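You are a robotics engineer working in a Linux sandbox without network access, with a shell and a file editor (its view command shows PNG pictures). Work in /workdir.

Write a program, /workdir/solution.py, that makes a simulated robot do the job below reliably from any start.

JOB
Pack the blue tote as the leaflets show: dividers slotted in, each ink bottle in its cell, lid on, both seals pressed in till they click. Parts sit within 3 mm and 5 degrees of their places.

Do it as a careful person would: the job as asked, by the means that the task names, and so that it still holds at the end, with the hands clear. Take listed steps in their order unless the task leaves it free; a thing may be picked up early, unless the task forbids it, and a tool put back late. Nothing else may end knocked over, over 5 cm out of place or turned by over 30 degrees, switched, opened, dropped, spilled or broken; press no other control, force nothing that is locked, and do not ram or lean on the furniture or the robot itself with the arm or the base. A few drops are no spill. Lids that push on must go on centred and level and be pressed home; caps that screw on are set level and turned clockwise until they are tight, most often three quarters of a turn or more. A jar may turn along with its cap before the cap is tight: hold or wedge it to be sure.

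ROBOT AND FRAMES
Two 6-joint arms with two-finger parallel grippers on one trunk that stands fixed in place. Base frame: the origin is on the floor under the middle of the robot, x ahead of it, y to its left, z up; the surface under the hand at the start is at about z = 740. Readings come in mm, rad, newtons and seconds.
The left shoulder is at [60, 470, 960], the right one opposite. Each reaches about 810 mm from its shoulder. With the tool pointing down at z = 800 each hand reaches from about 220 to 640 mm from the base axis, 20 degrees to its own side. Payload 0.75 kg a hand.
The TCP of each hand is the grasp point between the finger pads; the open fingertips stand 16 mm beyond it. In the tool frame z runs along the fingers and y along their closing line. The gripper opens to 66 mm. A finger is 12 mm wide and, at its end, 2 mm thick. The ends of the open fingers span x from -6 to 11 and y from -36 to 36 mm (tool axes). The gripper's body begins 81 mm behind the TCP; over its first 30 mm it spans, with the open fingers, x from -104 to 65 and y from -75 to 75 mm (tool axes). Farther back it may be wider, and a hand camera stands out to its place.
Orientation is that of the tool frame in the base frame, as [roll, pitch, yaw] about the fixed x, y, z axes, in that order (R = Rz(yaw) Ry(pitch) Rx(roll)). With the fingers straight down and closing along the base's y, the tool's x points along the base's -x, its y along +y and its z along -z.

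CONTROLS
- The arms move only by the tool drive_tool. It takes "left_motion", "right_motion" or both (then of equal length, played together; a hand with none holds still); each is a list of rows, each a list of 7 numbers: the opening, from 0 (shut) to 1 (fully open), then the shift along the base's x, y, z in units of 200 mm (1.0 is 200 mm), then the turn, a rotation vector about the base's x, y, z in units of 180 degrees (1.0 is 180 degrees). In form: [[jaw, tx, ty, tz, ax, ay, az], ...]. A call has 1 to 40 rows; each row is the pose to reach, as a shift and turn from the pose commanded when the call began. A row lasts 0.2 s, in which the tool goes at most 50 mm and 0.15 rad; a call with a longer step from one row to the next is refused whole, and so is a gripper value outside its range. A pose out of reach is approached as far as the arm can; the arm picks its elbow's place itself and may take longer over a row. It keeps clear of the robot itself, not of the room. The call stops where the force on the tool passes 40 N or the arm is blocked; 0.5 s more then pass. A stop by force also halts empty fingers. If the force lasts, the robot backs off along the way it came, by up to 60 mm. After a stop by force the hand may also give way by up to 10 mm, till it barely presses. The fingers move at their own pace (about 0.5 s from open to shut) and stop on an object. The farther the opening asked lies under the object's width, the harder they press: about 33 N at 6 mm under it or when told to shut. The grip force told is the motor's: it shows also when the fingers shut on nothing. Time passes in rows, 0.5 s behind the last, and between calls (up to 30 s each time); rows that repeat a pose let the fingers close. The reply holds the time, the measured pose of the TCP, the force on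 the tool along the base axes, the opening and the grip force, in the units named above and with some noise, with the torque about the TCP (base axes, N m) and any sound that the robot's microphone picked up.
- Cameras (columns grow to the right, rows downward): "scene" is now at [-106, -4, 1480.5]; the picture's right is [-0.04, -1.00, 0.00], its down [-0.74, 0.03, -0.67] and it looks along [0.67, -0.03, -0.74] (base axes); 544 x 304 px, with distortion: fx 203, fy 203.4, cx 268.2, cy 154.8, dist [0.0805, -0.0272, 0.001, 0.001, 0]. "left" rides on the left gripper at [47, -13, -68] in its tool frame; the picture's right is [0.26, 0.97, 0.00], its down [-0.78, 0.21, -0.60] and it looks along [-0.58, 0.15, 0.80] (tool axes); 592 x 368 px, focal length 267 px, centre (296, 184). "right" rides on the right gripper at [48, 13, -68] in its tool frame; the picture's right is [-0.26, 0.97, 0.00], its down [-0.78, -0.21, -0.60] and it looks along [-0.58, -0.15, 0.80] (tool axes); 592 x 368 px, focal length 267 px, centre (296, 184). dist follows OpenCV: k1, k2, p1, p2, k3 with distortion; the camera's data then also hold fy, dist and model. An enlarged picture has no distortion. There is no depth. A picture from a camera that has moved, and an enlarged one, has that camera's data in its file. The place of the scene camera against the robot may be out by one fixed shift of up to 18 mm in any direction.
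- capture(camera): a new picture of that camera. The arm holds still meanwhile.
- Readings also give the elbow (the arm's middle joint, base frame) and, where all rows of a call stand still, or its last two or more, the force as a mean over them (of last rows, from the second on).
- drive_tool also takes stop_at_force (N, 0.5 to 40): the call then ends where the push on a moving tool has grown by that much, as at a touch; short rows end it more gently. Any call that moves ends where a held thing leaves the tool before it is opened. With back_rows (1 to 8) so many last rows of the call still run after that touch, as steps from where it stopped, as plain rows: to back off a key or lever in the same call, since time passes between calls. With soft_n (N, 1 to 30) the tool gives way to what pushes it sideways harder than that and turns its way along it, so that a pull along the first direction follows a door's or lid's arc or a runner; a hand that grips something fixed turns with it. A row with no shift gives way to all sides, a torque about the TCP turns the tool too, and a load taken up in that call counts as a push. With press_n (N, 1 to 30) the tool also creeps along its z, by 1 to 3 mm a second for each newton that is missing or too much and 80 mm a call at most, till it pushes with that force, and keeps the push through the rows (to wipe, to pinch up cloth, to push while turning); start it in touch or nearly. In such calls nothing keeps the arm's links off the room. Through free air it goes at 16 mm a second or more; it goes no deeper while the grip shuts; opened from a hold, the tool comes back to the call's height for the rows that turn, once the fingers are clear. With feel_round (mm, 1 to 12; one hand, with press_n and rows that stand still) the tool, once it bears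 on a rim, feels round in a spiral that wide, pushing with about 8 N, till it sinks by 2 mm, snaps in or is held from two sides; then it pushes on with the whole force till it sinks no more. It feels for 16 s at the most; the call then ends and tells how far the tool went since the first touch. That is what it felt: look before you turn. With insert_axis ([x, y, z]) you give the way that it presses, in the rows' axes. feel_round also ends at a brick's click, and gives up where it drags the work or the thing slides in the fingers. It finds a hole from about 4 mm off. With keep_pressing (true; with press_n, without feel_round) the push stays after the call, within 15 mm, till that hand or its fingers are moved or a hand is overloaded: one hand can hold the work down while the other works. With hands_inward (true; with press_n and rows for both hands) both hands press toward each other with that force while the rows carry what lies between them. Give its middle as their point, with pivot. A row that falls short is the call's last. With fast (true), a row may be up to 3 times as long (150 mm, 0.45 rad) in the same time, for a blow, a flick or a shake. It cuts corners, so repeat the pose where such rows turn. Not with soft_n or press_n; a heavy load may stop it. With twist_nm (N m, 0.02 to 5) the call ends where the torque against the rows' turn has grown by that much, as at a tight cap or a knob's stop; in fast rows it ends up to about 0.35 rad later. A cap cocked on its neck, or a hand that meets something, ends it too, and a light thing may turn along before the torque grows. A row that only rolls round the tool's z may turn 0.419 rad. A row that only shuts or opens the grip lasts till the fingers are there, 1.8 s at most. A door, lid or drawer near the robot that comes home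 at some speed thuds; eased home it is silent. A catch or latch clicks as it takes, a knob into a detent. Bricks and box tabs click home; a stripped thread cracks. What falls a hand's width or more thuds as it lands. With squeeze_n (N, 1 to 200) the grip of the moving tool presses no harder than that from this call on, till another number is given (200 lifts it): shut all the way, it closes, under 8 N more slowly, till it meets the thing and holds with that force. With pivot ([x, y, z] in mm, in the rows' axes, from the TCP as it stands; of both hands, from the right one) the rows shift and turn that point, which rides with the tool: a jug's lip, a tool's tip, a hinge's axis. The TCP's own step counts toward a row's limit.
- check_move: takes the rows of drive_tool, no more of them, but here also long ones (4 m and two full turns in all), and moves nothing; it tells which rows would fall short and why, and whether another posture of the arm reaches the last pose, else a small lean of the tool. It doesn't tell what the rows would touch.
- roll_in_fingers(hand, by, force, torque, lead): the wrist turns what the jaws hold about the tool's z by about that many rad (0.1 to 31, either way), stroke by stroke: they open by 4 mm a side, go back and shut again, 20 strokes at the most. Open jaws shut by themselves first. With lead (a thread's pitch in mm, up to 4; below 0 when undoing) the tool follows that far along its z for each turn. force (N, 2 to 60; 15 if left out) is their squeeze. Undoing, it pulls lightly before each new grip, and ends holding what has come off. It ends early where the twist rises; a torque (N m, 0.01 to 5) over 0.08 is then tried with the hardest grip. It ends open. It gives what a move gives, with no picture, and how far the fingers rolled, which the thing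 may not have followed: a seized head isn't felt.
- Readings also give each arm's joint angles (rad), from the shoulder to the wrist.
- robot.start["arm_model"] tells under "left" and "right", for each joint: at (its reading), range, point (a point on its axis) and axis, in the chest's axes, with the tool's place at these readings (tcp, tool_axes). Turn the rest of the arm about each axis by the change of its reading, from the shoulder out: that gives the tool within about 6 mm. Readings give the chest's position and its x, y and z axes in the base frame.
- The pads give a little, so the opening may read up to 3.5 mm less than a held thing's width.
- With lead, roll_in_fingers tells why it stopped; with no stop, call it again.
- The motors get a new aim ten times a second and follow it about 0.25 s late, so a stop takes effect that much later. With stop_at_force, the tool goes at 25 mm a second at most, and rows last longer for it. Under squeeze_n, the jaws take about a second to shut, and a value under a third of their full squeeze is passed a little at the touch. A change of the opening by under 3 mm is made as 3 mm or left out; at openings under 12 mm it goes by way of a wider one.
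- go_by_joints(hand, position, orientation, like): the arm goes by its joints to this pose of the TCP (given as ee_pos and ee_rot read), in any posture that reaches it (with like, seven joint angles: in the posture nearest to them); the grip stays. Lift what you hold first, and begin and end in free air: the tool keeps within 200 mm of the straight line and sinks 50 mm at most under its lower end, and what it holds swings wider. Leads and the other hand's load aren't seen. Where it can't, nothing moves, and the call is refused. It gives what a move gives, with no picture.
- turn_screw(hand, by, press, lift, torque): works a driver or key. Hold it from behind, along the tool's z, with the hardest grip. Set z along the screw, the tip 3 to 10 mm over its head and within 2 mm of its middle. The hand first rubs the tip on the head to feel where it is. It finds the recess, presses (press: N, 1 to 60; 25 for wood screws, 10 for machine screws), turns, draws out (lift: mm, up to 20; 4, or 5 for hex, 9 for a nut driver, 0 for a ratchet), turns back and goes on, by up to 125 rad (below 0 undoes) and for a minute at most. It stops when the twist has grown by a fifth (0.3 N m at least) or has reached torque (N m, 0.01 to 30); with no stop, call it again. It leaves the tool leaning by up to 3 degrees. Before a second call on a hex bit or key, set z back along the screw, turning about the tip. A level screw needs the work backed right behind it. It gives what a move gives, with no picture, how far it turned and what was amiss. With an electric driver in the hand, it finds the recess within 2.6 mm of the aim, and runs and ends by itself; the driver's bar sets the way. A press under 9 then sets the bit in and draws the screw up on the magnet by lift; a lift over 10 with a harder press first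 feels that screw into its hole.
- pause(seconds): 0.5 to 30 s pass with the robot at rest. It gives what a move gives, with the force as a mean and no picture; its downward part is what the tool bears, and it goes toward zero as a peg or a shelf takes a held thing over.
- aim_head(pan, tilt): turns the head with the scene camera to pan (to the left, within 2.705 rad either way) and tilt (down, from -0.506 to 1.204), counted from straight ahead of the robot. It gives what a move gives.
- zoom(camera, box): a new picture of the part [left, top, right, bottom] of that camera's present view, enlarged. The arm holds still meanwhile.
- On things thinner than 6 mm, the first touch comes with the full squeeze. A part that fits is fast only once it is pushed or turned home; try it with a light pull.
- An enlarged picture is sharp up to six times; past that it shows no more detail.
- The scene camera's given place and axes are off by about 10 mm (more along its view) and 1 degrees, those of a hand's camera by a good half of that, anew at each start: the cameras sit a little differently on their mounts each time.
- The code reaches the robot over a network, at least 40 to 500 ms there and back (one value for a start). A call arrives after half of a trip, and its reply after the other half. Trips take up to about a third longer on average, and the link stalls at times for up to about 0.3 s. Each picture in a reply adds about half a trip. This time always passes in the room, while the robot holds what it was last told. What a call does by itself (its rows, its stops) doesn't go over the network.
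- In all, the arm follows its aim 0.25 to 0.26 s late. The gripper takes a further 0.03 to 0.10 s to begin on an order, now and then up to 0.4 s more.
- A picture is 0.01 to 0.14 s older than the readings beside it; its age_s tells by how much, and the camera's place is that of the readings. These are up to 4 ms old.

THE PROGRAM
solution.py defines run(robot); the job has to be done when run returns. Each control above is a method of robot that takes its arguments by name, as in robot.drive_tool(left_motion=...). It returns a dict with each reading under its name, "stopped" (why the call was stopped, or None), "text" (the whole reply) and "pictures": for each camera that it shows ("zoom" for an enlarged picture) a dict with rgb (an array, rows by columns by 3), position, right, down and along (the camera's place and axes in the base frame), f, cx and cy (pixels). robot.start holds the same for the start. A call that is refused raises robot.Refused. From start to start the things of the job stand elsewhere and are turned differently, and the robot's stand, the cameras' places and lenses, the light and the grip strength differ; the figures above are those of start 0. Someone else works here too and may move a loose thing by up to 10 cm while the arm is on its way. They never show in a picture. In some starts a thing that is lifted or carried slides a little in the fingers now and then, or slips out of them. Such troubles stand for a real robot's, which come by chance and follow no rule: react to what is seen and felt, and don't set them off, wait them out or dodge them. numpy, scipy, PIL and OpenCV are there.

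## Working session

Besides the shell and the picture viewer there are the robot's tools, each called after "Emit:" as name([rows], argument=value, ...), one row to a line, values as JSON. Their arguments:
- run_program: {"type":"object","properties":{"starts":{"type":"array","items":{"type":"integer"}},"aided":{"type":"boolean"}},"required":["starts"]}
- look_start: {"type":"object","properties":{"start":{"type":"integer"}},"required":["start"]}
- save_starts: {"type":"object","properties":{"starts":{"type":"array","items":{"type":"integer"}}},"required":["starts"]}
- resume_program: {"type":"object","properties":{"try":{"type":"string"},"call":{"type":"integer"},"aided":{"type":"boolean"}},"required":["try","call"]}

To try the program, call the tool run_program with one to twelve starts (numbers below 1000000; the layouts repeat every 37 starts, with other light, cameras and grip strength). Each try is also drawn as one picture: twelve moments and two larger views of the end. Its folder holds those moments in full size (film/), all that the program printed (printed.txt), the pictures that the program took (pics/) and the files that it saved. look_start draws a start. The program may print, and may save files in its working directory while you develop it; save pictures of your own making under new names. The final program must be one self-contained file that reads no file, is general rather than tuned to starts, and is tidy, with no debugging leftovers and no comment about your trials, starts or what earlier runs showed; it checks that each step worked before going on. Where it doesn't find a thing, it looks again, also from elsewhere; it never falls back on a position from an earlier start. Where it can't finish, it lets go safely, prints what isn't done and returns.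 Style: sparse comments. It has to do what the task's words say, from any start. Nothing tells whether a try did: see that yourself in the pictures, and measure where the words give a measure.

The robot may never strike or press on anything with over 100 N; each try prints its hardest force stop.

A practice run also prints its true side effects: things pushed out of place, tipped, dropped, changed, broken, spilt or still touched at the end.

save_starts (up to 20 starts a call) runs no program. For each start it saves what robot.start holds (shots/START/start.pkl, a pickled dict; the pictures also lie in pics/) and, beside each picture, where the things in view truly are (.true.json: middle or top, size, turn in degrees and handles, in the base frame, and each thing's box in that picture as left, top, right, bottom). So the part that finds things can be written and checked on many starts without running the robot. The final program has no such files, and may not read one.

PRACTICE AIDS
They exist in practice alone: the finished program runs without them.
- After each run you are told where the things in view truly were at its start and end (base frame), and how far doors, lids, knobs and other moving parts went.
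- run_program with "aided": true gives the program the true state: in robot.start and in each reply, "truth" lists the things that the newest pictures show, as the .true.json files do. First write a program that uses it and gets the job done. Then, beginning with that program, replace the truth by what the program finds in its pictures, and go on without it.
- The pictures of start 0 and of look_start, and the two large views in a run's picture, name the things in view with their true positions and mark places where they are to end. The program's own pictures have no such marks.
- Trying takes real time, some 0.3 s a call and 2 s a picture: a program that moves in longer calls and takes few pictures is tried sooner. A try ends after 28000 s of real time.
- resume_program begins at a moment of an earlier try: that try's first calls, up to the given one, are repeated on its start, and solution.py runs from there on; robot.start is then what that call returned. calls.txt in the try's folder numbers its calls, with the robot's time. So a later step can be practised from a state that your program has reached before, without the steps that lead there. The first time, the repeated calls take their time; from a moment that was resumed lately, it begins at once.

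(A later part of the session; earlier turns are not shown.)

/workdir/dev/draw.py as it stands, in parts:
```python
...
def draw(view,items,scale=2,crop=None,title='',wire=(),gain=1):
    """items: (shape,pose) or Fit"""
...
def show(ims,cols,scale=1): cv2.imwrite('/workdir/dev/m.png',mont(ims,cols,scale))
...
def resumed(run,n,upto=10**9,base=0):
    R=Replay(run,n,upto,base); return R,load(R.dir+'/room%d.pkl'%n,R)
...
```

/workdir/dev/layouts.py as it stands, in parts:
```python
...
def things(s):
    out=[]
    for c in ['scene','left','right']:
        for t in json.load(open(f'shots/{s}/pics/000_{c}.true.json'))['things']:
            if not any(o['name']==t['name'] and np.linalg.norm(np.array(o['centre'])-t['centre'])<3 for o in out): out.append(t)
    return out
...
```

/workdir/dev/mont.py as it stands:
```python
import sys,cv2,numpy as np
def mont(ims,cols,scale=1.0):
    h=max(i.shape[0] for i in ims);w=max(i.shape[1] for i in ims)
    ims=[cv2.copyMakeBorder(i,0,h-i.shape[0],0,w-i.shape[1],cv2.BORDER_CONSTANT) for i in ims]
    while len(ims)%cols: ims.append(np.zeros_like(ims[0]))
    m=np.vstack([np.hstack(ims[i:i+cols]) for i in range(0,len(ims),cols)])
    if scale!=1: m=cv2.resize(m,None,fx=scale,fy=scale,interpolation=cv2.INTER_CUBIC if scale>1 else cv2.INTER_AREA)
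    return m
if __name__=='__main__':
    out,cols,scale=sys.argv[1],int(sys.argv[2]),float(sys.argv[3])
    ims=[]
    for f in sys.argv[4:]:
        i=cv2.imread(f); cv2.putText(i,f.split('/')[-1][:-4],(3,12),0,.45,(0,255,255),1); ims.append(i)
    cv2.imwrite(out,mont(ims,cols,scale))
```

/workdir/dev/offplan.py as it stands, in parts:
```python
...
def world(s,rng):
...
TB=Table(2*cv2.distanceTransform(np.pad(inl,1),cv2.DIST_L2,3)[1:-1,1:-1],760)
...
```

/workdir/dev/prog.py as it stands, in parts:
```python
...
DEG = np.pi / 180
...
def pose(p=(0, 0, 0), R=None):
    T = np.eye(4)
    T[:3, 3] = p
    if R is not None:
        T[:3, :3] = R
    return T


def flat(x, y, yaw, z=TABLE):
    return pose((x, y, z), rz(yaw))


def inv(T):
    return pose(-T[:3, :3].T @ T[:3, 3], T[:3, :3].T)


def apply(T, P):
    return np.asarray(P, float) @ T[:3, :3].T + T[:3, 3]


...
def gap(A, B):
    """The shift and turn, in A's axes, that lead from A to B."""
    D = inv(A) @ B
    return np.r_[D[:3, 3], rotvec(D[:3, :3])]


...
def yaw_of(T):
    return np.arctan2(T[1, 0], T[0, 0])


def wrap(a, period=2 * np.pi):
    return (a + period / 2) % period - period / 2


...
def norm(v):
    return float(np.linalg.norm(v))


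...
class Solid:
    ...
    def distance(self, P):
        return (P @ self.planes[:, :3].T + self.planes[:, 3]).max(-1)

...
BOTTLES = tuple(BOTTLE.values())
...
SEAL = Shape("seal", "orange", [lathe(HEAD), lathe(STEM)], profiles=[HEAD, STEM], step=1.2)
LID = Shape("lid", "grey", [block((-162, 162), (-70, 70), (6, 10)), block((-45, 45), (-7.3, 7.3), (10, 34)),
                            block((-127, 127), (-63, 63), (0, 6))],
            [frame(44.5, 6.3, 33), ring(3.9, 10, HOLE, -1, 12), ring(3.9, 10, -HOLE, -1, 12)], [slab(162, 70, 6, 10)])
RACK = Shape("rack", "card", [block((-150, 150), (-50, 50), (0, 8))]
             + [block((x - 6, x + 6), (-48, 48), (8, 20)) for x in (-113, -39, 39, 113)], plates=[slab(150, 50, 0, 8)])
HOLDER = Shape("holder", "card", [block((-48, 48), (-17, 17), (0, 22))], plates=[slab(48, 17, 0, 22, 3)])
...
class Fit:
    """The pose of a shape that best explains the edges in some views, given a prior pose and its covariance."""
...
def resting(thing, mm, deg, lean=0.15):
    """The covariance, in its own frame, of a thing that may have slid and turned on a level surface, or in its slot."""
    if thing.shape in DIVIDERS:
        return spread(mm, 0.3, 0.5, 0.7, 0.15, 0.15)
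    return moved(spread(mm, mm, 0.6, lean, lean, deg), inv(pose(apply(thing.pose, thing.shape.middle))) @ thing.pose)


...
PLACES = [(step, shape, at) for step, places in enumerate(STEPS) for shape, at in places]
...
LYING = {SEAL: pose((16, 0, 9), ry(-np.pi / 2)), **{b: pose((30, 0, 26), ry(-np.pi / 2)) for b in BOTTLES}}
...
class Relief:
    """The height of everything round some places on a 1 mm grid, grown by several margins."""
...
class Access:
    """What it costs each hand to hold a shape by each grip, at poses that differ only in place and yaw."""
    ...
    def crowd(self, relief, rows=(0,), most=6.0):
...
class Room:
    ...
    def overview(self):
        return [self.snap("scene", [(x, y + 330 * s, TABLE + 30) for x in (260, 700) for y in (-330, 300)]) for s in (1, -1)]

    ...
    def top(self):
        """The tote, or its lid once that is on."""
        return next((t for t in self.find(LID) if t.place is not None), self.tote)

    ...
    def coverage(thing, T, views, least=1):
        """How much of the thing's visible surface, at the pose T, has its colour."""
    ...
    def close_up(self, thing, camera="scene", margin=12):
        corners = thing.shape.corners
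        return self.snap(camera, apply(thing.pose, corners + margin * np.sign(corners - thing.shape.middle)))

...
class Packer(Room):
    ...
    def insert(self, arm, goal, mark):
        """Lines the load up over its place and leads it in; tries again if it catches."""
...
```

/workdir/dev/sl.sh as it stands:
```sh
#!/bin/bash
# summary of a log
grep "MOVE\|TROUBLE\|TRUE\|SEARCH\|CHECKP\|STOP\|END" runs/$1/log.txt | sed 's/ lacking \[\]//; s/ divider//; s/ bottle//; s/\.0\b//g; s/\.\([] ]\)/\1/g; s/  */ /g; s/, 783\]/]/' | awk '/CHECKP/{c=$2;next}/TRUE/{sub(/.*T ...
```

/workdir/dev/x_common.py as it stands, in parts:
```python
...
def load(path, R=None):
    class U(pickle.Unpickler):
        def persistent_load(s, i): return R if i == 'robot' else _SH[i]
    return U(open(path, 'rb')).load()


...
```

View /workdir/dev/m.png

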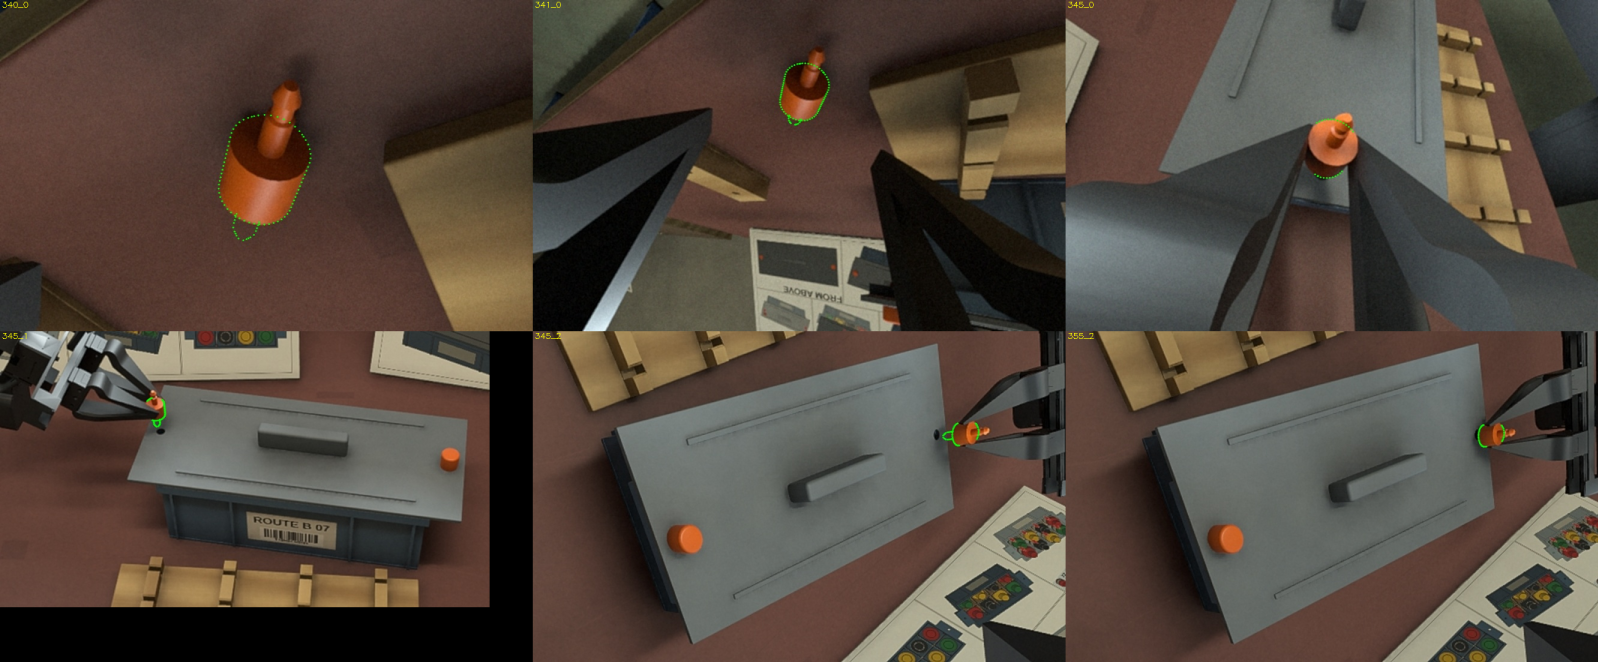

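```bash
cd /workdir; dev/sl.sh 028_start179; ls runs/028_start179/*.pkl | tr '\n' ' '
```

```text
43 MOVE right tote [577 -9]->[ 550 -180] place None cost 0.4 tilt 18,18 cpu 21 => [1 3 0] tilt 0 yaw 0 tote [551, -177] -90
93 MOVE right long [444 20]->[ 550 -184] place 0 cost 1.2 tilt 18,18 cpu 1 => [-1 0 0] tilt 0 yaw 0 tote [550, -177] -90
144 MOVE right short [411 -59]->[ 548 -248] place 3 cost 0.1 tilt 9,8 cpu 3 => [ 0 -1 0] tilt 0 yaw 0 tote [549, -178] -90
197 MOVE right short [367 95]->[ 548 -185] place 1 cost 2.6 tilt 9,8 cpu 2 => [0 1 0] tilt 0 yaw 1 tote [549, -178] -90
252 MOVE right short [402 96]->[ 548 -120] place 2 cost 3.5 tilt 18,17 cpu 1 => [-0 -1.1 0 ] tilt 0 yaw 0 tote [548, -179] -89
303 MOVE right tote [ 547 -185]->[550 20] place None cost 0.4 tilt 17,17 cpu 3 => [-3 7 -0] tilt 0 yaw 0 tote [547, 27] -89
338 MOVE left black [701 356]->[516 53] place 9 cost 0.7 tilt 31,30 cpu 1 => [-0.4 -0 -0.3] tilt 0 yaw 10 tote [547, 27] -89
399 MOVE left red [618 291]->[516 117] place 11 cost 1 tilt 17,16 cpu 3 => [ 0.1 -0.2 -0.3] tilt 0 yaw -18 tote [547, 28] -89
448 MOVE left yellow [405 352]->[580 54] place 6 cost 1.3 tilt 30,30 cpu 3 => [ 1.4 -0.1 -0.3] tilt 0 yaw 22 tote [547, 28] -89
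502 MOVE left green [524 235]->[580 118] place 4 cost 1.7 tilt 17,16 cpu 3 => [-0.1 -0.2 -0.3] tilt 0 yaw 22 tote [547, 28] -89
551 MOVE left black [578 384]->[581 -10] place 8 cost 2.3 tilt 40,39 cpu 2 => [-0.6 0.1 -0.3] tilt 0 yaw -15 tote [547, 28] -89
610 MOVE left yellow [676 210]->[516 -11] place 7 cost 3.1 tilt 31,30 cpu 2 => [ 0.6 0.1 -0.3] tilt 0 yaw 21 tote [547, 28] -89
671 MOVE left tote [548 21]->[540 180] place None cost 0.3 tilt 17,17 cpu 2 => [-2 10 -0] tilt 0 yaw 0 tote [538, 190] -89
704 MOVE left green [454 446]->[510 87] place 5 cost 0.5 tilt 17,16 cpu 1 => [ 0.1 0.2 -0.3] tilt 0 yaw 28 tote [538, 190] -89
754 MOVE left red [395 226]->[575 88] place 10 cost 0.7 tilt 31,30 cpu 4 => [ 0.9 0.2 -0.3] tilt 0 yaw 11 tote [538, 190] -89
811 TROUBLE audit green True
811 TROUBLE audit black True
811 TROUBLE audit black True
811 MOVE left black [575 150]->[574 152] place 8 cost 0.6 tilt 23,23 cpu 8 => [ 0.4 0 -0.3] tilt 0 yaw -30 tote [538, 190] -89
863 MOVE left green [574 279]->[573 281] place 4 cost 0.8 tilt 16,16 cpu 2 => [-0 0.8 -0.3] tilt 0 yaw 37 tote [538, 190] -89
910 MOVE left black [510 213]->[508 216] place 9 cost 1.1 tilt 0,0 cpu 2 => [ 0.6 0.9 -0.3] tilt 0 yaw 10 tote [538, 190] -89
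961 MOVE left tote [541 184]->[ 550 -140] place None cost 4.2 tilt 44,44 cpu 9 => [-1 6 -0] tilt 0 yaw 0 tote [549, -134] -89
997 MOVE right lid [ 538 -448]->[ 548 -141] place 12 cost 0.6 tilt 18,18 cpu 1 => [0 1 0] tilt 0 yaw 0 tote [549, -134] -89
1044 MOVE right seal [ 382 -288]->[ 548 -289] place 14 cost 1.2 tilt 30,60 cpu 1 => [1 0.6 0 ] tilt 0 yaw 14 tote [548, -134] -89
1092 MOVE right lid [ 547 -141]->[ 550 -180] place None cost 0.7 tilt 26,26 cpu 1 => [-1 -1 0] tilt 0 yaw 0 tote [550, -175] -89
1120 MOVE right lid [ 550 -183]->[ 550 -220] place None cost 0.4 tilt 18,17 cpu 1 => [-1 0 0] tilt 0 yaw 0 tote [552, -216] -90
1148 MOVE right lid [ 550 -224]->[ 550 -180] place None cost 0.4 tilt 18,17 cpu 1 => [0 1 0] tilt 0 yaw 0 tote [550, -173] -89
1175 MOVE right lid [ 549 -180]->[ 550 -220] place None cost 0.4 tilt 18,17 cpu 1 => [-1 0 0] tilt 0 yaw 0 tote [548, -211] -89
1204 MOVE right lid [ 548 -219]->[ 550 -180] place None cost 0.4 tilt 18,17 cpu 1 => [ 1 -0 0] tilt 0 yaw 0 tote [547, -169] -88
1233 MOVE right lid [ 546 -175]->[ 550 -220] place None cost 0.4 tilt 18,17 cpu 1 => [0 0 0] tilt 0 yaw 0 tote [549, -212] -89
1263 MOVE right lid [ 548 -219]->[ 550 -180] place None cost 0.4 tilt 18,17 cpu 1 => [-0 -0 0] tilt 0 yaw 0 tote [552, -174] -89
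1292 MOVE right lid [ 551 -181]->[ 550 -220] place None cost 0.4 tilt 18,17 cpu 1 => [0 0 0] tilt 0 yaw 0 tote [551, -216] -90
1319 MOVE right lid [ 549 -223]->[ 550 -180] place None cost 0.4 tilt 17,17 cpu 1 => [ 1 -0 0] tilt 0 yaw 0 tote [552, -175] -89
1347 MOVE right lid [ 551 -182]->[ 549 -221] place None cost 0.4 tilt 17,9 cpu 1 => [-1 0 0] tilt 0 yaw 0 tote [548, -212] -89
1376 SEARCH ['lid'] -> ['lid']
1376 SEARCH ['tote'] -> ['tote']
1376 SEARCH ['tote'] -> ['tote']
1376 STOPPED no lid is in sight and reach un
1376 END 2 2489.6 cpu 188.961953168
runs/028_start179/rec.pkl runs/028_start179/room1044.pkl runs/028_start179/room1092.pkl runs/028_start179/room1120.pkl runs/028_start179/room1148.pkl runs/028_start179/room1175.pkl runs/028_start179/room1204.pkl runs/028_start179/room1233.pkl runs/028_start179/room1263.pkl runs/028_start179/room1292.pkl runs/028_start179/room1319.pkl runs/028_start179/room1347.pkl runs/028_start179/room1376.pkl runs/028_start179/room144.pkl runs/028_start179/room197.pkl runs/028_start179/room252.pkl runs/028_start179/room303.pkl runs/028_start179/room338.pkl runs/028_start179/room399.pkl runs/028_start179/room43.pkl runs/028_start179/room448.pkl runs/028_start179/room502.pkl runs/028_start179/room551.pkl runs/028_start179/room610.pkl runs/028_start179/room671.pkl runs/028_start179/room704.pkl runs/028_start179/room754.pkl runs/028_start179/room811.pkl runs/028_start179/room863.pkl runs/028_start179/room910.pkl runs/028_start179/room93.pkl runs/028_start179/room961.pkl runs/028_start179/room997.pkl 
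```

View /workdir/runs/028_start179/film.png

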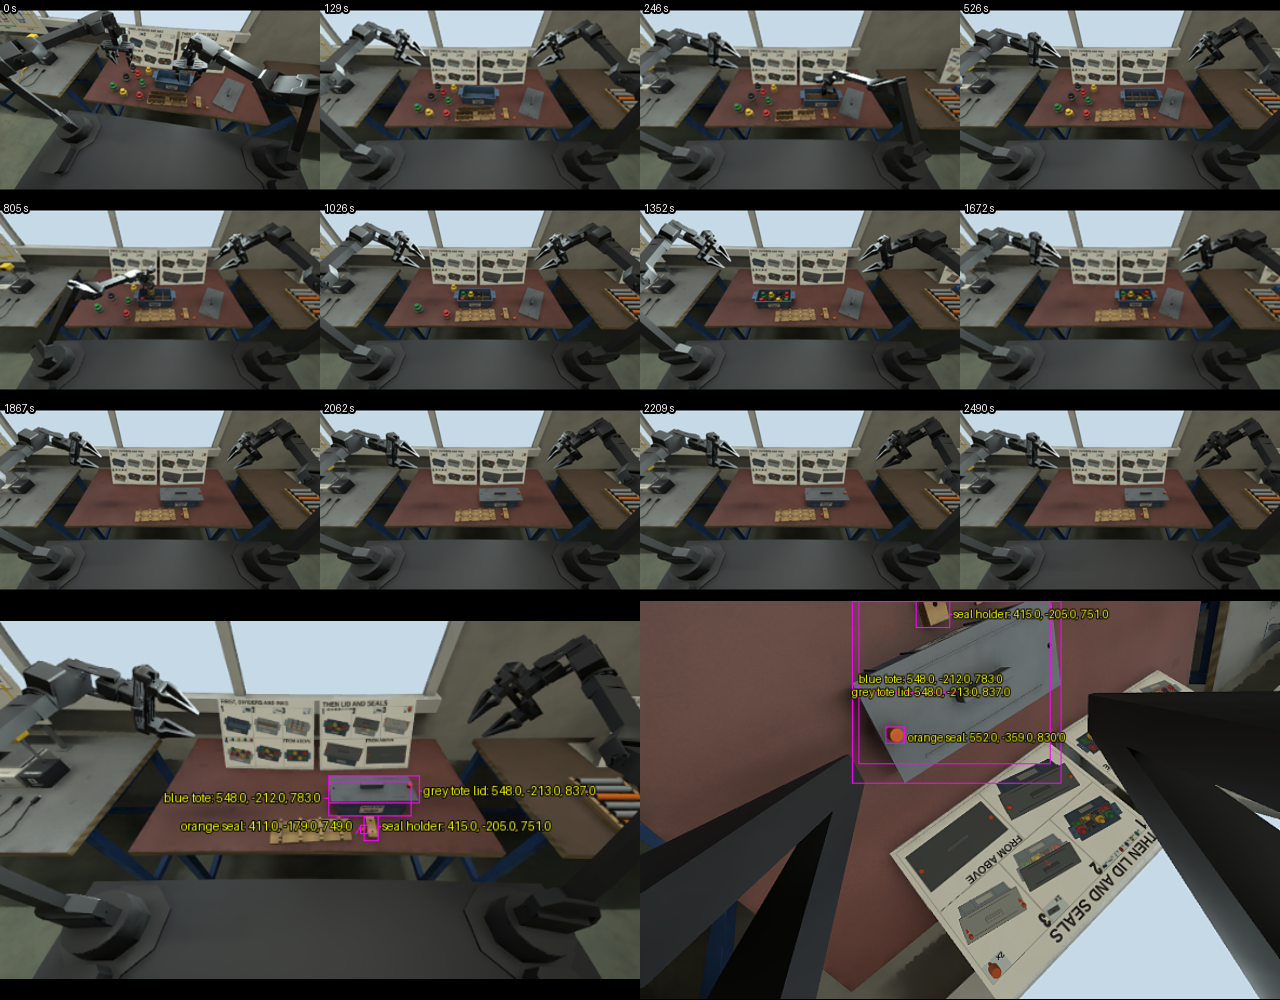

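```bash
cd /workdir; cat dev/offplan2.py; cat > dev/t.py <<'E'
import sys; sys.path.insert(0,'/workdir/dev')
from draw import *
for n in (43,303,961,1044,1092,1347,1376):
    R,room=resumed('028_start179',n)
    print(n,[(t.name,apply(t.pose,t.shape.middle).round()[:2].tolist(),round(yaw_of(t.pose@inv(LYING[SEAL]) if t.shape is SEAL else t.pose)/DEG)) for t in room.things if t.shape in(SEAL,HOLDER,RACK)])
log=[l for l in pickle.load(open('runs/028_start179/rec.pkl','rb')) if not isinstance(l[2],str)]
last=None
for i,l in enumerate(log):
    tr=l[2].get('truth')
    if tr:
        s=[(o['centre'],o['yaw']) for o in tr if 'orange' in o['name'] and o['centre'][1]>-240]
        if s and s!=last: print(i,s); last=s
E
python dev/t.py; ls shots | tr '\n' ' '
```

```text
import sys,os,time; os.chdir('/workdir'); sys.path.insert(0,'dev')
from draw import *
from offplan import world,TB
def top(T,title=''):
    im=np.full((330,720,3),40,np.uint8)
    COL={'blue':(200,100,0),'card':(80,160,200),'grey':(150,150,150),'green':(0,200,0),'yellow':(0,220,220),'black':(90,90,90),'red':(0,0,220),'orange':(0,128,255),None:(60,60,60)}
    for t in T:
        for s in t.shape.solids:
            P=apply(t.pose,s.corners); uv=np.c_[360-P[:,1]/2,(830-P[:,0])/2]
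            cv2.polylines(im,[cv2.convexHull(uv.astype(np.int32))],True,COL[t.shape.colour],1)
    for y in range(-600,601,200): cv2.putText(im,str(y),(int(360-y/2)-10,325),0,.35,(255,255,255))
    for x in range(300,801,100): cv2.putText(im,str(x),(0,int((830-x)/2)+3),0,.35,(255,255,255))
    cv2.putText(im,title,(40,12),0,.45,(0,255,255)); return im
def play(s):
    T=world(s,np.random.default_rng(s)); t0=time.time(); log=[]; hist=[]
    for n in range(45):
        P=Planner(T,TB)
        if not P.todo: break
        dump(T,'/tmp/plan_%d_%d.pkl'%(s,n)); m=P.next(bool(log) and log[-1][0]=='T')
        if not m: log.append('STUCK %s'%[PLACES[k][1].name for k in P.now]); dump(T,'/tmp/stuck_%d.pkl'%s); break
        t=m.thing
        if t.shape is LID and t.place is not None: m.goal=m.goal@inv(PLACES[t.place][2]); t=P.tote
        t.pose=m.goal; t.place=m.place; t.group=TOTE if t.place is not None or t.shape is TOTE else None
        if t.shape is TOTE:
            for o in T:
                if o.place is not None: o.pose=t.pose@PLACES[o.place][2]
            log.append('T(%d,%d,%d)'%(*t.pose[:2,3],yaw_of(t.pose)/DEG))
        else: log.append(m.hand[0].upper()+t.name[:2]+('%.0f'%m.cost if m.place is not None else '^' if m.goal[2,3]>800 else '~'))
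    print(s,len(log),' '.join(log),'%.0fs'%(time.time()-t0),flush=True)
if __name__=='__main__':
    for s in eval(sys.argv[1]): play(s)
43 []
303 [('rack', [405.0, 19.0], -87), ('holder', [414.0, -210.0], 179), ('seal', [378.0, -272.0], -74), ('seal', [410.0, -184.0], -29)]
961 [('rack', [405.0, 19.0], -87), ('holder', [414.0, -210.0], 179), ('seal', [378.0, -272.0], -74), ('seal', [410.0, -184.0], -29)]
1044 [('rack', [405.0, 19.0], -87), ('holder', [414.0, -210.0], 179), ('seal', [378.0, -272.0], -74), ('seal', [410.0, -184.0], -29)]
1092 [('rack', [405.0, 19.0], -87), ('holder', [414.0, -210.0], 179), ('seal', [548.0, -289.0], -174), ('seal', [410.0, -184.0], -29)]
1347 [('rack', [405.0, 19.0], -87), ('holder', [414.0, -210.0], 179), ('seal', [550.0, -325.0], 55), ('seal', [410.0, -184.0], -29)]
1376 [('rack', [405.0, 19.0], -87), ('holder', [414.0, -210.0], 179), ('seal', [550.0, -336.0], 54), ('seal', [410.0, -184.0], -29)]
0 [([411.0, -179.0, 749.0], 152.0)]
0 1 10 11 12 13 14 15 16 17 18 19 2 20 21 22 23 24 25 26 27 28 29 3 30 31 32 33 34 35 36 4 5 6 7 8 9 
```

```bash
cd /workdir; cat dev/offplan.py | head -50; cat > dev/t.py <<'E'
import sys; sys.path.insert(0,'/workdir/dev')
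from draw import *
from offplan import world,TB
for s in range(37):
    T=world(s,np.random.default_rng(s)); fixed=[t for t in T if t.shape in (RACK,HOLDER)]; out=[]
    for t in T:
        if t.shape is SEAL:
            d=min(sol.distance(apply(inv(f.pose)@t.pose,SEAL.solids[0].corners)).min() for f in fixed for sol in f.shape.solids)
            a=Access(SEAL,[t.pose],35).crowd(Relief(fixed+TB.fixtures,t.pose),most=10)
            out.append('%.0f/%.1f'%(d,a.cost.min()))
    print(s,*out,end=' | ')
E
python dev/t.py
```

```text
import sys,os,time; os.chdir('/workdir'); sys.path.insert(0,'dev')
from prog import *
from layouts import things
def world(s,rng):
    out=[]
    for t in things(s):
        n=t['name']; c=t['centre']; yaw=t['yaw']*DEG
        if 'blue' in n: out.append(Thing(TOTE,flat(c[0],c[1],wrap(yaw-np.pi/2,np.pi)+np.pi/2)))
        elif 'long' in n:
            out.append(Thing(LONG,flat(c[0],c[1],yaw,748))); R=flat(c[0],c[1],wrap(yaw+np.pi/2,np.pi)-np.pi/2)@pose((0,-36,0))
            out+= [Thing(RACK,R),Thing(HOLDER,R@flat(198,0,np.pi/2,0))]
        elif 'short' in n: out.append(Thing(SHORT,flat(c[0],c[1],yaw,748)))
        elif 'bottle' in n: out.append(Thing(BOTTLE[n.split()[0]],flat(c[0],c[1],0)))
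        elif 'lid' in n: out.append(Thing(LID,flat(c[0],c[1],yaw)))
        elif 'seal' in n: out.append(Thing(SEAL,flat(c[0],c[1],rng.uniform(0,7))@LYING[SEAL]))
    hold=[t for t in out if t.shape is HOLDER][0]
    if any(min(s.distance(apply(inv(hold.pose)@t.pose,t.shape.skin)).min() for s in HOLDER.solids)<10 for t in out if t is not hold): out.remove(hold)
    if sum(t.shape is SEAL for t in out)<2: out.append(Thing(SEAL,flat(300,-480,1)@LYING[SEAL]))
    return out
inl=np.zeros(MAP.shape[:2],np.uint8); inl[(MAP[...,0]>235)&(MAP[...,0]<760)&(np.abs(MAP[...,1])<680)]=1
TB=Table(2*cv2.distanceTransform(np.pad(inl,1),cv2.DIST_L2,3)[1:-1,1:-1],760)
if __name__=='__main__':
  for s in eval(sys.argv[1]):
    T=world(s,np.random.default_rng(s)); t0=time.time(); log=[]; worst=0
    for n in range(45):
        P=Planner(T,TB)
        if not P.todo: break
        m=P.next()
        if m is None: log.append('STUCK %s'%[PLACES[k][1].name for k in P.now]); break
        t=m.thing; t.pose=m.goal; t.place=m.place; t.group=TOTE if t.place is not None or t.shape is TOTE else None
        if t.shape is TOTE:
            for o in T:
                if o.place is not None: o.pose=t.pose@PLACES[o.place][2]
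            log.append('T(%d,%d,%d)'%(*t.pose[:2,3],yaw_of(t.pose)/DEG))
        else: log.append(m.hand[0].upper()+t.name[:2]+('%.0f'%m.cost if m.place is not None else '^' if m.goal[2,3]>800 else '~'))
    print(s,len(log),' '.join(log),'%.0fs'%(time.time()-t0),flush=True)
0 231/1.0 26/0.5 | 1 18/0.4 138/0.8 | 2 36/0.5 121/1.3 | 3 137/0.8 72/0.6 | 4 17/0.8 111/0.8 | 5 63/0.6 26/0.7 | 6 66/0.5 150/0.8 | 7 16/0.6 92/0.6 | 8 17/0.5 23/0.8 | 9 30/0.8 28/0.5 | 10 224/0.6 267/5.4 | 11 25/0.8 13/1.4 | 12 16/0.6 72/0.8 | 13 66/0.8 120/0.8 | 14 16/0.8 40/0.5 | 15 5/0.8 209/0.6 | 16 127/0.4 29/0.9 | 17 156/0.6 70/0.8 | 18 112/0.5 15/0.6 | 19 50/0.5 118/0.8 | 20 250/2.1 86/0.8 | 21 25/0.9 143/0.4 | 22 20/0.5 92/1.1 | 23 75/0.9 204/1.3 | 24 74/0.5 55/0.4 | 25 103/0.6 75/0.8 | 26 29/0.4 164/0.6 | 27 139/1.1 25/0.5 | 28 28/0.9 110/0.8 | 29 22/0.8 59/0.8 | 30 41/0.6 197/0.8 | 31 44/0.7 132/0.8 | 32 27/0.8 61/0.4 | 33 42/0.8 38/0.4 | 34 50/0.8 34/0.7 | 35 66/0.6 18/0.6 | 36 47/0.8 152/0.9 | 
```

```bash
cd /workdir; cat dev/layouts.py | head -24; cat > dev/t.py <<'E'
import sys; sys.path.insert(0,'/workdir/dev')
from draw import *
from layouts import things
for s,r in ((31,'028_start179'),(1,'028_start149'),(0,'028_start148'),(20,'028_start168'),(24,'028_start172')):
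    print(s,[(t['name'][:9],t['centre'][:2],t['yaw']) for t in things(s) if 'seal' in t['name'] or 'blue' in t['name']])
    log=[l for l in pickle.load(open('runs/%s/rec.pkl'%r,'rb')) if not isinstance(l[2],str)]
    seen={}
    for l in log[:60]:
        for t in l[2].get('truth') or []:
            if 'seal' in t['name'] or 'blue' in t['name']: seen[(t['name'][:9],tuple(t['centre'][:2]),t['yaw'])]=1
    print('   ',list(seen)[:5])
E
python dev/t.py
```

```text
import json,glob,numpy as np,cv2
def things(s):
    out=[]
    for c in ['scene','left','right']:
        for t in json.load(open(f'shots/{s}/pics/000_{c}.true.json'))['things']:
            if not any(o['name']==t['name'] and np.linalg.norm(np.array(o['centre'])-t['centre'])<3 for o in out): out.append(t)
    return out
if __name__=='__main__':
    tiles=[]
    for s in range(37):
        T=things(s)
        im=np.full((240,400,3),255,np.uint8)
        P=lambda x,y:(int(200-y*0.27),int(240-(x-100)*0.3))
        for t in T:
            c=t['centre'];a=np.radians(t['yaw']);sx,sy,_=t['size']
            col={'red':(0,0,255),'bla':(0,0,0),'yel':(0,200,200),'gre':(0,160,0),'blu':(255,0,0),'ora':(0,128,255)}.get(t['name'][:3],(100,100,100))
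            if 'grey' in t['name']: col=(130,130,130)
            if 'bottle' in t['name']: cv2.circle(im,P(*c[:2]),7,col,-1)
            else:
                pts=[P(c[0]+u*sx/2*np.cos(a)-v*sy/2*np.sin(a),c[1]+u*sx/2*np.sin(a)+v*sy/2*np.cos(a)) for u,v in[(1,1),(1,-1),(-1,-1),(-1,1)]]
                cv2.polylines(im,[np.array(pts)],True,col,2 if 'seal' in t['name'] else 1)
        cv2.putText(im,str(s),(5,20),0,.7,(0,0,0),2); cv2.rectangle(im,(0,0),(399,239),(0,0,0))
        tiles.append(im)
        print(s,len(T),[(t['name'][:9],t['centre'],t['yaw'],t['size'],t['tilt']) for t in T if t['name'] in('blue tote','grey tote lid','orange seal','long divider')], set(t['name'] for t in T)-{'blue tote','grey tote lid','orange seal','long divider','short divider','red ink bottle','black ink bottle','green ink bottle','yellow ink bottle'})
31 [('blue tote', [577.0, -2.0], -93.0), ('orange se', [411.0, -179.0], 152.0), ('orange se', [379.0, -268.0], 107.0)]
    [('blue tote', (577.0, -2.0), -93.0), ('orange se', (411.0, -179.0), 152.0), ('orange se', (379.0, -268.0), 107.0)]
1 [('blue tote', [540.0, -50.0], -90.0), ('orange se', [347.0, -148.0], -8.0), ('orange se', [575.0, -263.0], 80.0)]
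    [('blue tote', (540.0, -50.0), -90.0), ('orange se', (347.0, -148.0), -8.0), ('orange se', (575.0, -263.0), 80.0)]
0 [('blue tote', [548.0, -141.0], -97.0), ('orange se', [637.0, -353.0], 12.0), ('orange se', [430.0, -330.0], -75.0)]
    [('blue tote', (548.0, -141.0), -97.0), ('orange se', (637.0, -353.0), 12.0), ('orange se', (430.0, -330.0), -75.0), ('seal hold', (365.0, -355.0), -90.0)]
20 [('blue tote', [564.0, 1.0], 75.0), ('orange se', [645.0, -206.0], -160.0), ('orange se', [470.0, -235.0], -5.0)]
    [('blue tote', (564.0, 1.0), 75.0), ('orange se', (645.0, -206.0), -160.0), ('orange se', (471.0, -235.0), -5.0)]
24 [('blue tote', [560.0, -27.0], -88.0), ('orange se', [465.0, -257.0], -68.0), ('orange se', [292.0, -317.0], 117.0)]
    [('blue tote', (560.0, -27.0), -88.0), ('orange se', (465.0, -257.0), -68.0), ('orange se', (292.0, -317.0), 117.0)]
```

```bash
cd /workdir; for r in 024 025 026 027 028; do for d in runs/${r}_*; do n=$(wc -l < $d/calls.txt); p=$(ls $d/pics/*.png | wc -l); echo "$d calls $n pics $p first $(stat -c %y $d/pics/000_scene.png | cut -c12-19) done $(stat -c %y $d/calls.txt | cut -c12-19) $(tail -1 $d/calls.txt | cut -c1-40)"; done; done; ls -l --time-style=full-iso bak/v8 | head -3; df -h /workdir | tail -1; du -sh runs
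```

```text
runs/024_start114 calls 630 pics 13 first  done 00:00:00 630 1167.4 s zoom
runs/025_start114 calls 691 pics 34 first  done 00:00:00 691 1261.2 s zoom
runs/026_start121 calls 1045 pics 353 first 00:00:00 done 00:00:00 1045 1822.8 s zoom
runs/026_start122 calls 2098 pics 758 first 00:00:00 done 00:00:00 2098 3324.4 s drive_tool
runs/026_start75 calls 1115 pics 341 first 00:00:00 done 00:00:00 1115 1840.8 s drive_tool
runs/026_start76 calls 265 pics 180 first 00:00:00 done 00:00:00 265 364.2 s zoom
runs/026_start77 calls 734 pics 247 first 00:00:00 done 00:00:00 734 1308.6 s drive_tool
runs/026_start82 calls 780 pics 250 first 00:00:00 done 00:00:00 780 1260.3 s drive_tool
runs/026_start98 calls 342 pics 158 first 00:00:00 done 00:00:00 342 594.7 s drive_tool
runs/027_start148 calls 457 pics 194 first 00:00:00 done 00:00:00 457 831.4 s drive_tool
runs/027_start149 calls 40 pics 23 first 00:00:00 done 00:00:00 40 104.4 s zoom
runs/027_start150 calls 40 pics 23 first 00:00:00 done 00:00:00 40 100.7 s zoom
runs/027_start152 calls 40 pics 23 first 00:00:00 done 00:00:00 40 93.5 s zoom
runs/027_start156 calls 321 pics 147 first 00:00:00 done 00:00:00 321 592.0 s drive_tool
runs/027_start157 calls 409 pics 176 first 00:00:00 done 00:00:00 409 767.7 s drive_tool
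runs/027_start158 calls 351 pics 150 first 00:00:00 done 00:00:00 351 612.9 s drive_tool
runs/027_start168 calls 848 pics 329 first 00:00:00 done 00:00:00 848 1440.5 s drive_tool
runs/027_start172 calls 42 pics 23 first 00:00:00 done 00:00:00 42 102.4 s zoom
runs/027_start179 calls 91 pics 53 first 00:00:00 done 00:00:00 91 181.0 s drive_tool
runs/028_start148 calls 1167 pics 408 first 00:00:00 done 00:00:00 1167 2086.8 s capture
runs/028_start149 calls 1329 pics 448 first 00:00:00 done 00:00:00 1329 2502.5 s drive_tool
runs/028_start168 calls 1114 pics 384 first 00:00:00 done 00:00:00 1114 1874.2 s capture
runs/028_start172 calls 1132 pics 413 first 00:00:00 done 00:00:00 1132 1799.5 s capture
runs/028_start179 calls 1514 pics 577 first 00:00:00 done 00:00:00 1514 2489.6 s drive_tool
total 112
-rw-r--r-- 1 agent agent  6434 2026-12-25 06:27:02.886653143 +0000 a_base.py
-rw-r--r-- 1 agent agent  6864 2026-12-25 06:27:02.886909149 +0000 b_arm.py
/dev/vda        252G  7.2G   74G   9% /
5.7G	runsstat: cannot statx 'runs/024_start114/pics/000_scene.png': No such file or directory
stat: cannot statx 'runs/025_start114/pics/000_scene.png': No such file or directory
```

```bash
cd /workdir; cat > dev/cells.py <<'E'
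"""true offsets of the packed bottles in the tote's true frame, whenever they change"""
import sys; sys.path.insert(0,'/workdir/dev')
from draw import *
log=[l for l in pickle.load(open('/workdir/runs/%s/rec.pkl'%sys.argv[1],'rb')) if not isinstance(l[2],str)]
last=None; lo,hi=(int(a) for a in sys.argv[2:4])
for i,l in enumerate(log):
    tr=l[2].get('truth')
    if tr and lo<=i<=hi:
        t=[o for o in tr if 'blue' in o['name']]
        if not t: continue
        T=flat(*t[0]['centre'][:2],wrap(t[0]['yaw']*DEG-np.pi/2,np.pi)+np.pi/2); out={}
        for o in tr:
            if 'bottle' in o['name']:
                p=apply(inv(T),o['centre'])
                for k,(st,sh,at) in enumerate(PLACES):
                    if sh in BOTTLES and norm(p[:2]-at[:2,3])<12 and p[2]<45: out[k]=(p[:2]-at[:2,3]).round(1).tolist()
        s=str(sorted(out.items()))
        if s!=last and len(out)>=int(sys.argv[4]): print(i,t[0]['centre'][:2],t[0]['yaw'],s); last=s
E
python dev/cells.py 028_start179 660 1020 6 | awk 'NR%3==1' | cut -c1-230 | head -24;  awk '/CHECKPOINT 811/{f=1} /CHECKPOINT 863/{f=0} f' runs/028_start179/log.txt | cut -c1-150 | head -34 | grep -v divider
```

```text
662 [547.0, 28.0] -89.0 [(4, [-0.1, -0.2]), (6, [1.4, -0.1]), (7, [-0.5, -0.9]), (8, [-0.6, 0.1]), (9, [-1.4, -0.0]), (11, [0.1, -0.2])]
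689 [540.0, 44.0] -89.0 [(4, [-1.1, -1.2]), (6, [0.4, -0.1]), (7, [0.6, 0.1]), (8, [-1.6, 0.1]), (9, [-1.4, -1.0]), (11, [0.1, -1.2])]
692 [542.0, 134.0] -89.0 [(4, [-1.1, -0.2]), (6, [0.4, -0.1]), (7, [-0.5, -0.9]), (8, [-1.6, 0.1]), (9, [-2.4, -0.0]), (11, [-0.9, 0.8])]
695 [538.0, 189.0] -89.0 [(4, [-2.1, -0.2]), (6, [-0.6, -0.1]), (7, [-1.5, -0.9]), (8, [-2.6, -0.9]), (9, [-3.4, 0.0]), (11, [-1.9, 0.9])]
745 [538.0, 190.0] -89.0 [(4, [-2.1, -1.2]), (5, [1.0, -0.8]), (6, [-0.6, -0.1]), (7, [-1.5, -0.9]), (8, [-2.6, -0.9]), (9, [-3.4, -1.0]), (11, [-1.9, -0.1])]
748 [538.0, 190.0] -89.0 [(4, [-2.1, -1.2]), (5, [0.1, 0.2]), (6, [-0.6, -0.1]), (7, [-1.5, -0.9]), (8, [-2.6, -0.9]), (9, [-3.4, -1.0]), (11, [-1.9, -0.1])]
805 [538.0, 190.0] -89.0 [(4, [-2.1, -1.2]), (5, [0.1, 0.2]), (6, [-0.6, -0.1]), (7, [-1.5, -0.9]), (8, [-2.6, -0.9]), (9, [-3.4, -1.0]), (10, [0.9, -0.8]), (11, [-1.9, -0.1])]
828 [538.0, 190.0] -89.0 [(4, [-2.1, -1.2]), (5, [0.1, 0.2]), (6, [-0.6, -0.1]), (7, [-1.5, -0.9]), (9, [-3.4, -1.0]), (10, [0.9, 0.2]), (11, [-1.9, -0.1])]
857 [538.0, 190.0] -89.0 [(4, [-2.1, -1.2]), (5, [0.1, 0.2]), (6, [-0.6, -0.1]), (7, [-1.5, -0.9]), (8, [0.4, 0.0]), (9, [-3.4, -1.0]), (10, [0.9, 0.2]), (11, [-1.9, -0.1])]
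903 [538.0, 190.0] -89.0 [(4, [0.9, -0.2]), (5, [0.1, 0.2]), (6, [-0.6, -0.1]), (7, [-1.5, -0.9]), (8, [0.4, 0.0]), (9, [-3.4, -1.0]), (10, [0.9, 0.2]), (11, [-1.9, -0.1])]
931 [538.0, 190.0] -89.0 [(4, [-0.0, 0.8]), (5, [0.1, 0.2]), (6, [-0.6, -0.1]), (7, [-1.5, -0.9]), (8, [0.4, 0.0]), (9, [-2.4, -0.0]), (10, [0.9, 0.2]), (11, [-1.9, -0.1])]
955 [538.0, 190.0] -89.0 [(4, [-0.0, 0.8]), (5, [0.1, 0.2]), (6, [-0.6, -0.1]), (7, [-1.5, -0.9]), (8, [0.4, 0.0]), (9, [0.6, -0.1]), (10, [0.9, 0.2]), (11, [-1.9, -0.1])]
977 [545.0, 175.0] -88.0 [(4, [-0.5, 1.1]), (5, [-0.4, -0.1]), (6, [-1.1, -0.6]), (7, [-1.9, -1.3]), (8, [-0.1, 0.6]), (9, [0.2, 0.4]), (10, [0.3, -0.2]), (11, [-2.3, 0.2])]
980 [542.0, 74.0] -90.0 [(4, [-0.5, 0.5]), (5, [-0.5, 0.5]), (6, [-1.0, -0.5]), (7, [-2.0, -1.5]), (8, [0.0, 0.5]), (9, [0.0, 1.5]), (10, [-0.5, -0.5]), (11, [-2.5, 0.5])]
983 [543.0, -18.0] -90.0 [(4, [-0.5, -1.5]), (5, [-0.5, -0.5]), (6, [0.0, -1.5]), (7, [-1.0, -1.5]), (8, [0.0, -0.5]), (9, [1.0, 0.5]), (10, [-0.5, -1.5]), (11, [-1.5, -0.5])]
986 [550.0, -103.0] -90.0 [(4, [-0.5, -0.5]), (5, [-2.5, -2.5]), (6, [-1.0, -0.5]), (7, [-3.0, -2.5]), (8, [-1.0, -0.5]), (9, [0.0, 0.5]), (10, [-1.5, -3.5]), (11, [-2.5, 1.5])]
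989 [549.0, -134.0] -89.0 [(4, [-1.1, -1.2]), (5, [-3.0, -1.8]), (6, [-0.6, -1.1]), (7, [-2.5, -1.9]), (8, [-0.6, -0.9]), (9, [0.6, 0.9]), (10, [-2.1, -2.8]), (11, [-1.9, 0.9])]
CHECKPOINT 811 t 1351.4
   fit238 tote s n[338] s1.00 d[ 0. -0. -0.  0. -0.  0.] sd[0.2 0.6 0.5 0.1 0.1 0.1]
   fit239 tote l n[307] s1.00 d[-0.3  0.5 -0.6  0.2  0.2 -0.3] sd[0.3 0.2 0.5 0.2 0.1 0.1]
   fit240 tote r n[338] s1.00 d[-0.5  3.3 -2.7  0.2  0.2  0.3] sd[0.8 0.3 0.5 0.2 0.1 0.1]
   fit241 green  s+l+r n[59, 67, 54] s0.96 d[-1.9  1.2  0.5 -0.   0.   0. ] sd[0.1 0.1 0.1 0.2 0.2 0.2]
   fit242 green  s+l+r n[58, 68, 55] s0.96 d[-2.   1.2  0.6 -0.1  0.3  0. ] sd[0.1 0.1 0.1 0.3 0.3 1. ]
   fit243 green  s+l+r n[39, 61, 33] s0.99 d[ 0.5  0.3  0.1 -0.1  0.  -0. ] sd[0.1 0.1 0.1 0.2 0.2 0.2]
   fit244 green  s+l+r n[39, 62, 33] s0.99 d[ 0.5  0.2  0.1 -0.5  0.1  0. ] sd[0.1 0.1 0.1 0.3 0.3 1. ]
   fit245 yellow s+l+r n[62, 71, 57] s0.98 d[ 0.4  0.7  0.5  0.  -0.   0. ] sd[0.1 0.1 0.1 0.2 0.2 0.2]
   fit246 yellow s+l+r n[62, 71, 57] s0.98 d[ 0.5  0.8  0.6  0.1 -0.1  0. ] sd[0.1 0.1 0.1 0.3 0.3 1. ]
   fit247 yellow s+l+r n[40, 72, 56] s0.99 d[-0.8  1.5  0.3  0.   0.   0. ] sd[0.1 0.1 0.1 0.2 0.2 0.2]
   fit248 yellow s+l+r n[41, 73, 57] s0.99 d[-0.8  1.5  0.4  0.   0.2  0. ] sd[0.1 0.1 0.1 0.3 0.3 1. ]
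   fit249 red bo s+l+r n[65, 64, 34] s0.92 d[ 0.2  0.1  0.5 -0.  -0.   0. ] sd[0.1 0.1 0.1 0.2 0.2 0.2]
   fit250 red bo s+l+r n[64, 64, 33] s0.91 d[ 0.2  0.   0.5 -0.2 -0.2  0. ] sd[0.1 0.1 0.1 0.3 0.3 1. ]
   fit251 red bo s+l+r n[41, 73, 50] s0.97 d[1.  1.3 0.4 0.1 0.  0. ] sd[0.1 0.1 0.1 0.2 0.2 0.2]
   fit252 red bo s+l+r n[41, 75, 51] s0.98 d[1.1 1.3 0.4 0.3 0.1 0. ] sd[0.1 0.1 0.1 0.3 0.3 1. ]
   fit253 black  s+l+r n[52, 56, 47] s0.80 d[-2.  -2.3  0.4  0.1  0.   0. ] sd[0.1 0.1 0.1 0.2 0.2 0.2]
   fit254 black  s+l+r n[51, 59, 48] s0.82 d[-2.1 -2.1  0.4  0.8  0.4  0. ] sd[0.1 0.1 0.1 0.3 0.3 1. ]
   fit255 black  s+l+r n[34, 65, 50] s0.86 d[-0.2  3.2  0.2  0.   0.1  0. ] sd[0.1 0.1 0.1 0.2 0.2 0.2]
   fit256 black  s+l+r n[32, 68, 51] s0.88 d[-0.2  3.4  0.3  0.4  0.7  0. ] sd[0.1 0.1 0.1 0.3 0.2 1. ]
   fit257 long d s+l+r n[43, 79, 72] s0.88 d[0.3 0.7 0.  0.  0.  0. ] sd[0.6 0.1 0.2 0.2 0.1 0.1]
   fit258 long d s+l+r n[40, 77, 72] s0.86 d[0.6 0.7 0.1 0.2 0.2 0.1] sd[0.6 0.3 0.2 0.6 0.1 0.1]
   fit259 short  s+l+r n[40, 33, 16] s0.85 d[1.7 0.3 0.2 0.  0.  0.1] sd[0.4 0.1 0.1 0.2 0.1 0.1]
   fit260 short  s+l+r n[41, 34, 16] s0.88 d[1.7 0.5 0.3 0.3 0.3 0.2] sd[0.5 0.2 0.1 0.5 0.2 0.1]
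   fit261 short  s+l+r n[39, 37, 14] s0.93 d[ 3.   0.4  0.2  0.  -0.   0.1] sd[0.3 0.1 0.1 0.2 0.1 0.1]
   fit262 short  s+l+r n[39, 39, 13] s0.94 d[ 3.   0.4  0.3  0.2 -0.1  0.1] sd[0.3 0.2 0.1 0.6 0.2 0.1]
   fit263 short  s+l+r n[36, 37, 13] s0.87 d[3.1 0.3 0.3 0.  0.  0.1] sd[0.3 0.1 0.1 0.2 0.1 0.1]
   fit264 short  s+l+r n[36, 38, 13] s0.88 d[ 3.2  0.4  0.3  0.2 -0.1  0.1] sd[0.3 0.3 0.1 0.7 0.2 0.1]
TROUBLE audit green bottle True
TROUBLE audit black bottle True
TROUBLE audit black bottle True
MOVE left black bottle [575. 150.]->[574. 152.] place 8 cost 0.6 tilt 23,23 cpu 8 lacking []
   fit265 black  l n[56] s0.71 d[-0.7  0.2 -0.1 -0.   0.   0.1] sd[0.1 0.3 0.2 0.1 0.1 3. ]
   fit266 black  l n[43] s0.69 d[ 0.3 -0.6 -0.2  0.   0.   0. ] sd[0.1 0.2 0.2 0.1 0.1 2. ]
```

```bash
cd /workdir; cat > dev/t.py <<'E'
import sys; sys.path.insert(0,'/workdir/dev')
from draw import *
for f in sorted(glob.glob('runs/02[1-9]*/rec.pkl')):
    log=[l for l in pickle.load(open(f,'rb')) if not isinstance(l[2],str)]
    for i,l in enumerate(log):
        if 'left the tool' in str(l[2].get('stopped')):
            h='right' if 'right' in l[2]['stopped'] else 'left'
            print(f,i,l[2]['stopped'][:60])
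            for j in range(i-4,i+1):
                r=log[j][2]; print('    ',log[j][0],r['time_s'],r[h+'_ee_pos'],r[h+'_gripper_width'],len(log[j][1].get(h+'_motion',[])))
E
python dev/t.py; grep -h "slid\|slip" runs/02[6-8]*/printed.txt | head
```

```text
runs/026_start75/rec.pkl 616 stopped in row 9 (left hand): the held thing left the tool; 
     drive_tool 1039.7 [333.9, 239.1, 811.1] 49.7 5
     drive_tool 1041.0 [337.0, 237.8, 812.6] 49.7 4
     drive_tool 1042.6 [337.0, 237.9, 812.6] 28.8 4
     drive_tool 1044.5 [336.5, 238.9, 822.2] 28.8 6
     drive_tool 1047.5 [346.6, 236.3, 919.2] 0.0 28
runs/028_start149/rec.pkl 806 stopped in row 8 (right hand): the held thing left the tool;
     drive_tool 1544.3 [429.1, -186.0, 817.1] 49.8 6
     drive_tool 1546.3 [428.5, -186.9, 813.2] 49.8 5
     drive_tool 1548.1 [429.5, -186.5, 813.3] 28.8 4
     drive_tool 1550.2 [428.7, -187.0, 822.6] 28.8 6
     drive_tool 1553.1 [428.1, -186.6, 908.5] 0.0 33
```

```bash
cd /workdir; cat > dev/t.py <<'E'
import sys; sys.path.insert(0,'/workdir/dev')
from draw import *
R,room=resumed('028_start179',1376)
import draw as D
try:
    room.trims={}; views=room.overview(); top=room.top(); v=room.close_up(top)
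    f=Fit(LID,top.pose,resting(top,5,3),[v],top); print(f.share,f.count,room.coverage(top,f.pose,[v]),gap(top.pose,f.pose), v.cast, v.level)
    f2=Fit(LID,top.pose,resting(top,2,1),[v],top); print(f2.share,f2.count,gap(top.pose,f2.pose))
    show([draw(v,[f],1.5),draw(v,[f2],1.5)],2)
except End as e: print(e)
E
python dev/t.py
```

```text
0.5555555555555556 110 0.9843974 [-0.37  1.    0.09  0.    0.   -0.01] [ 0.04 -0.02] 160.0
0.5606060606060606 111 [-0.37  0.89  0.19  0.    0.   -0.01]
```

View /workdir/dev/m.png

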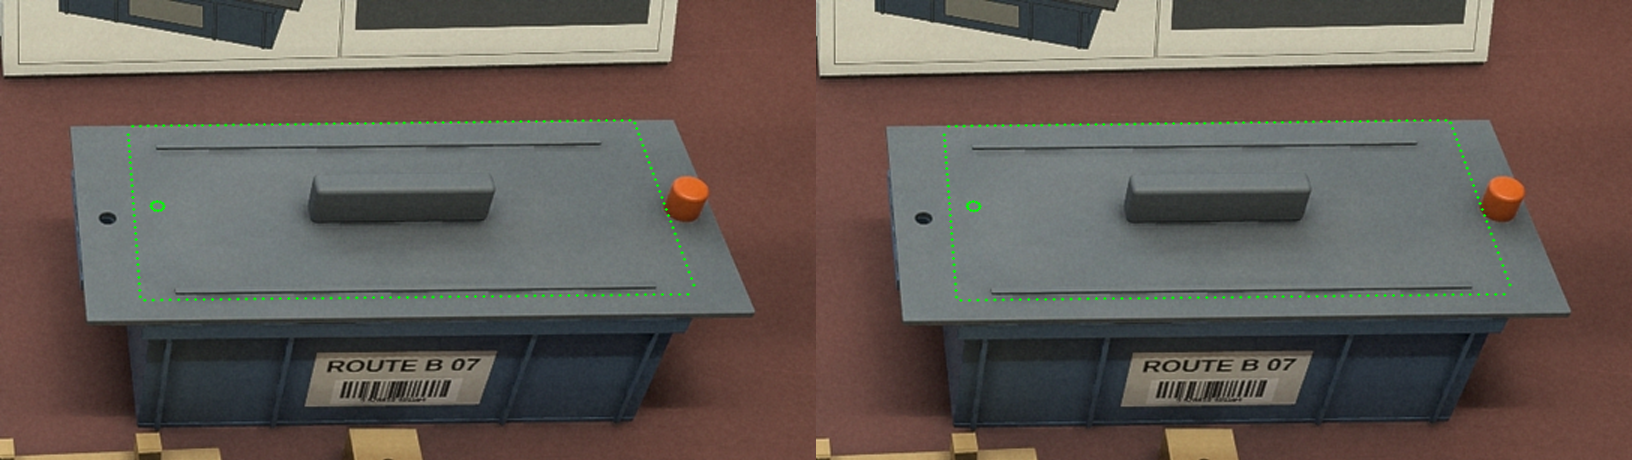

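```bash
cd /workdir; cat > dev/t.py <<'E'
import sys; sys.path.insert(0,'/workdir/dev')
from draw import *
for n in (303,704,997,1092,1148,1233,1319,1376):
    R,room=resumed('028_start179',n)
    print(n,['%.0e'%abs(np.linalg.det(t.pose)-1) for t in (room.tote,room.top())])
E
python dev/t.py
```

```text
303 ['1e-15', '1e-15']
704 ['1e-13', '1e-13']
997 ['9e-13', '9e-13']
1092 ['3e-12', '9e-13']
1148 ['3e-10', '2e-10']
1233 ['7e-07', '5e-07']
1319 ['2e-03', '1e-03']
1376 ['3e-01', '2e-01']
```

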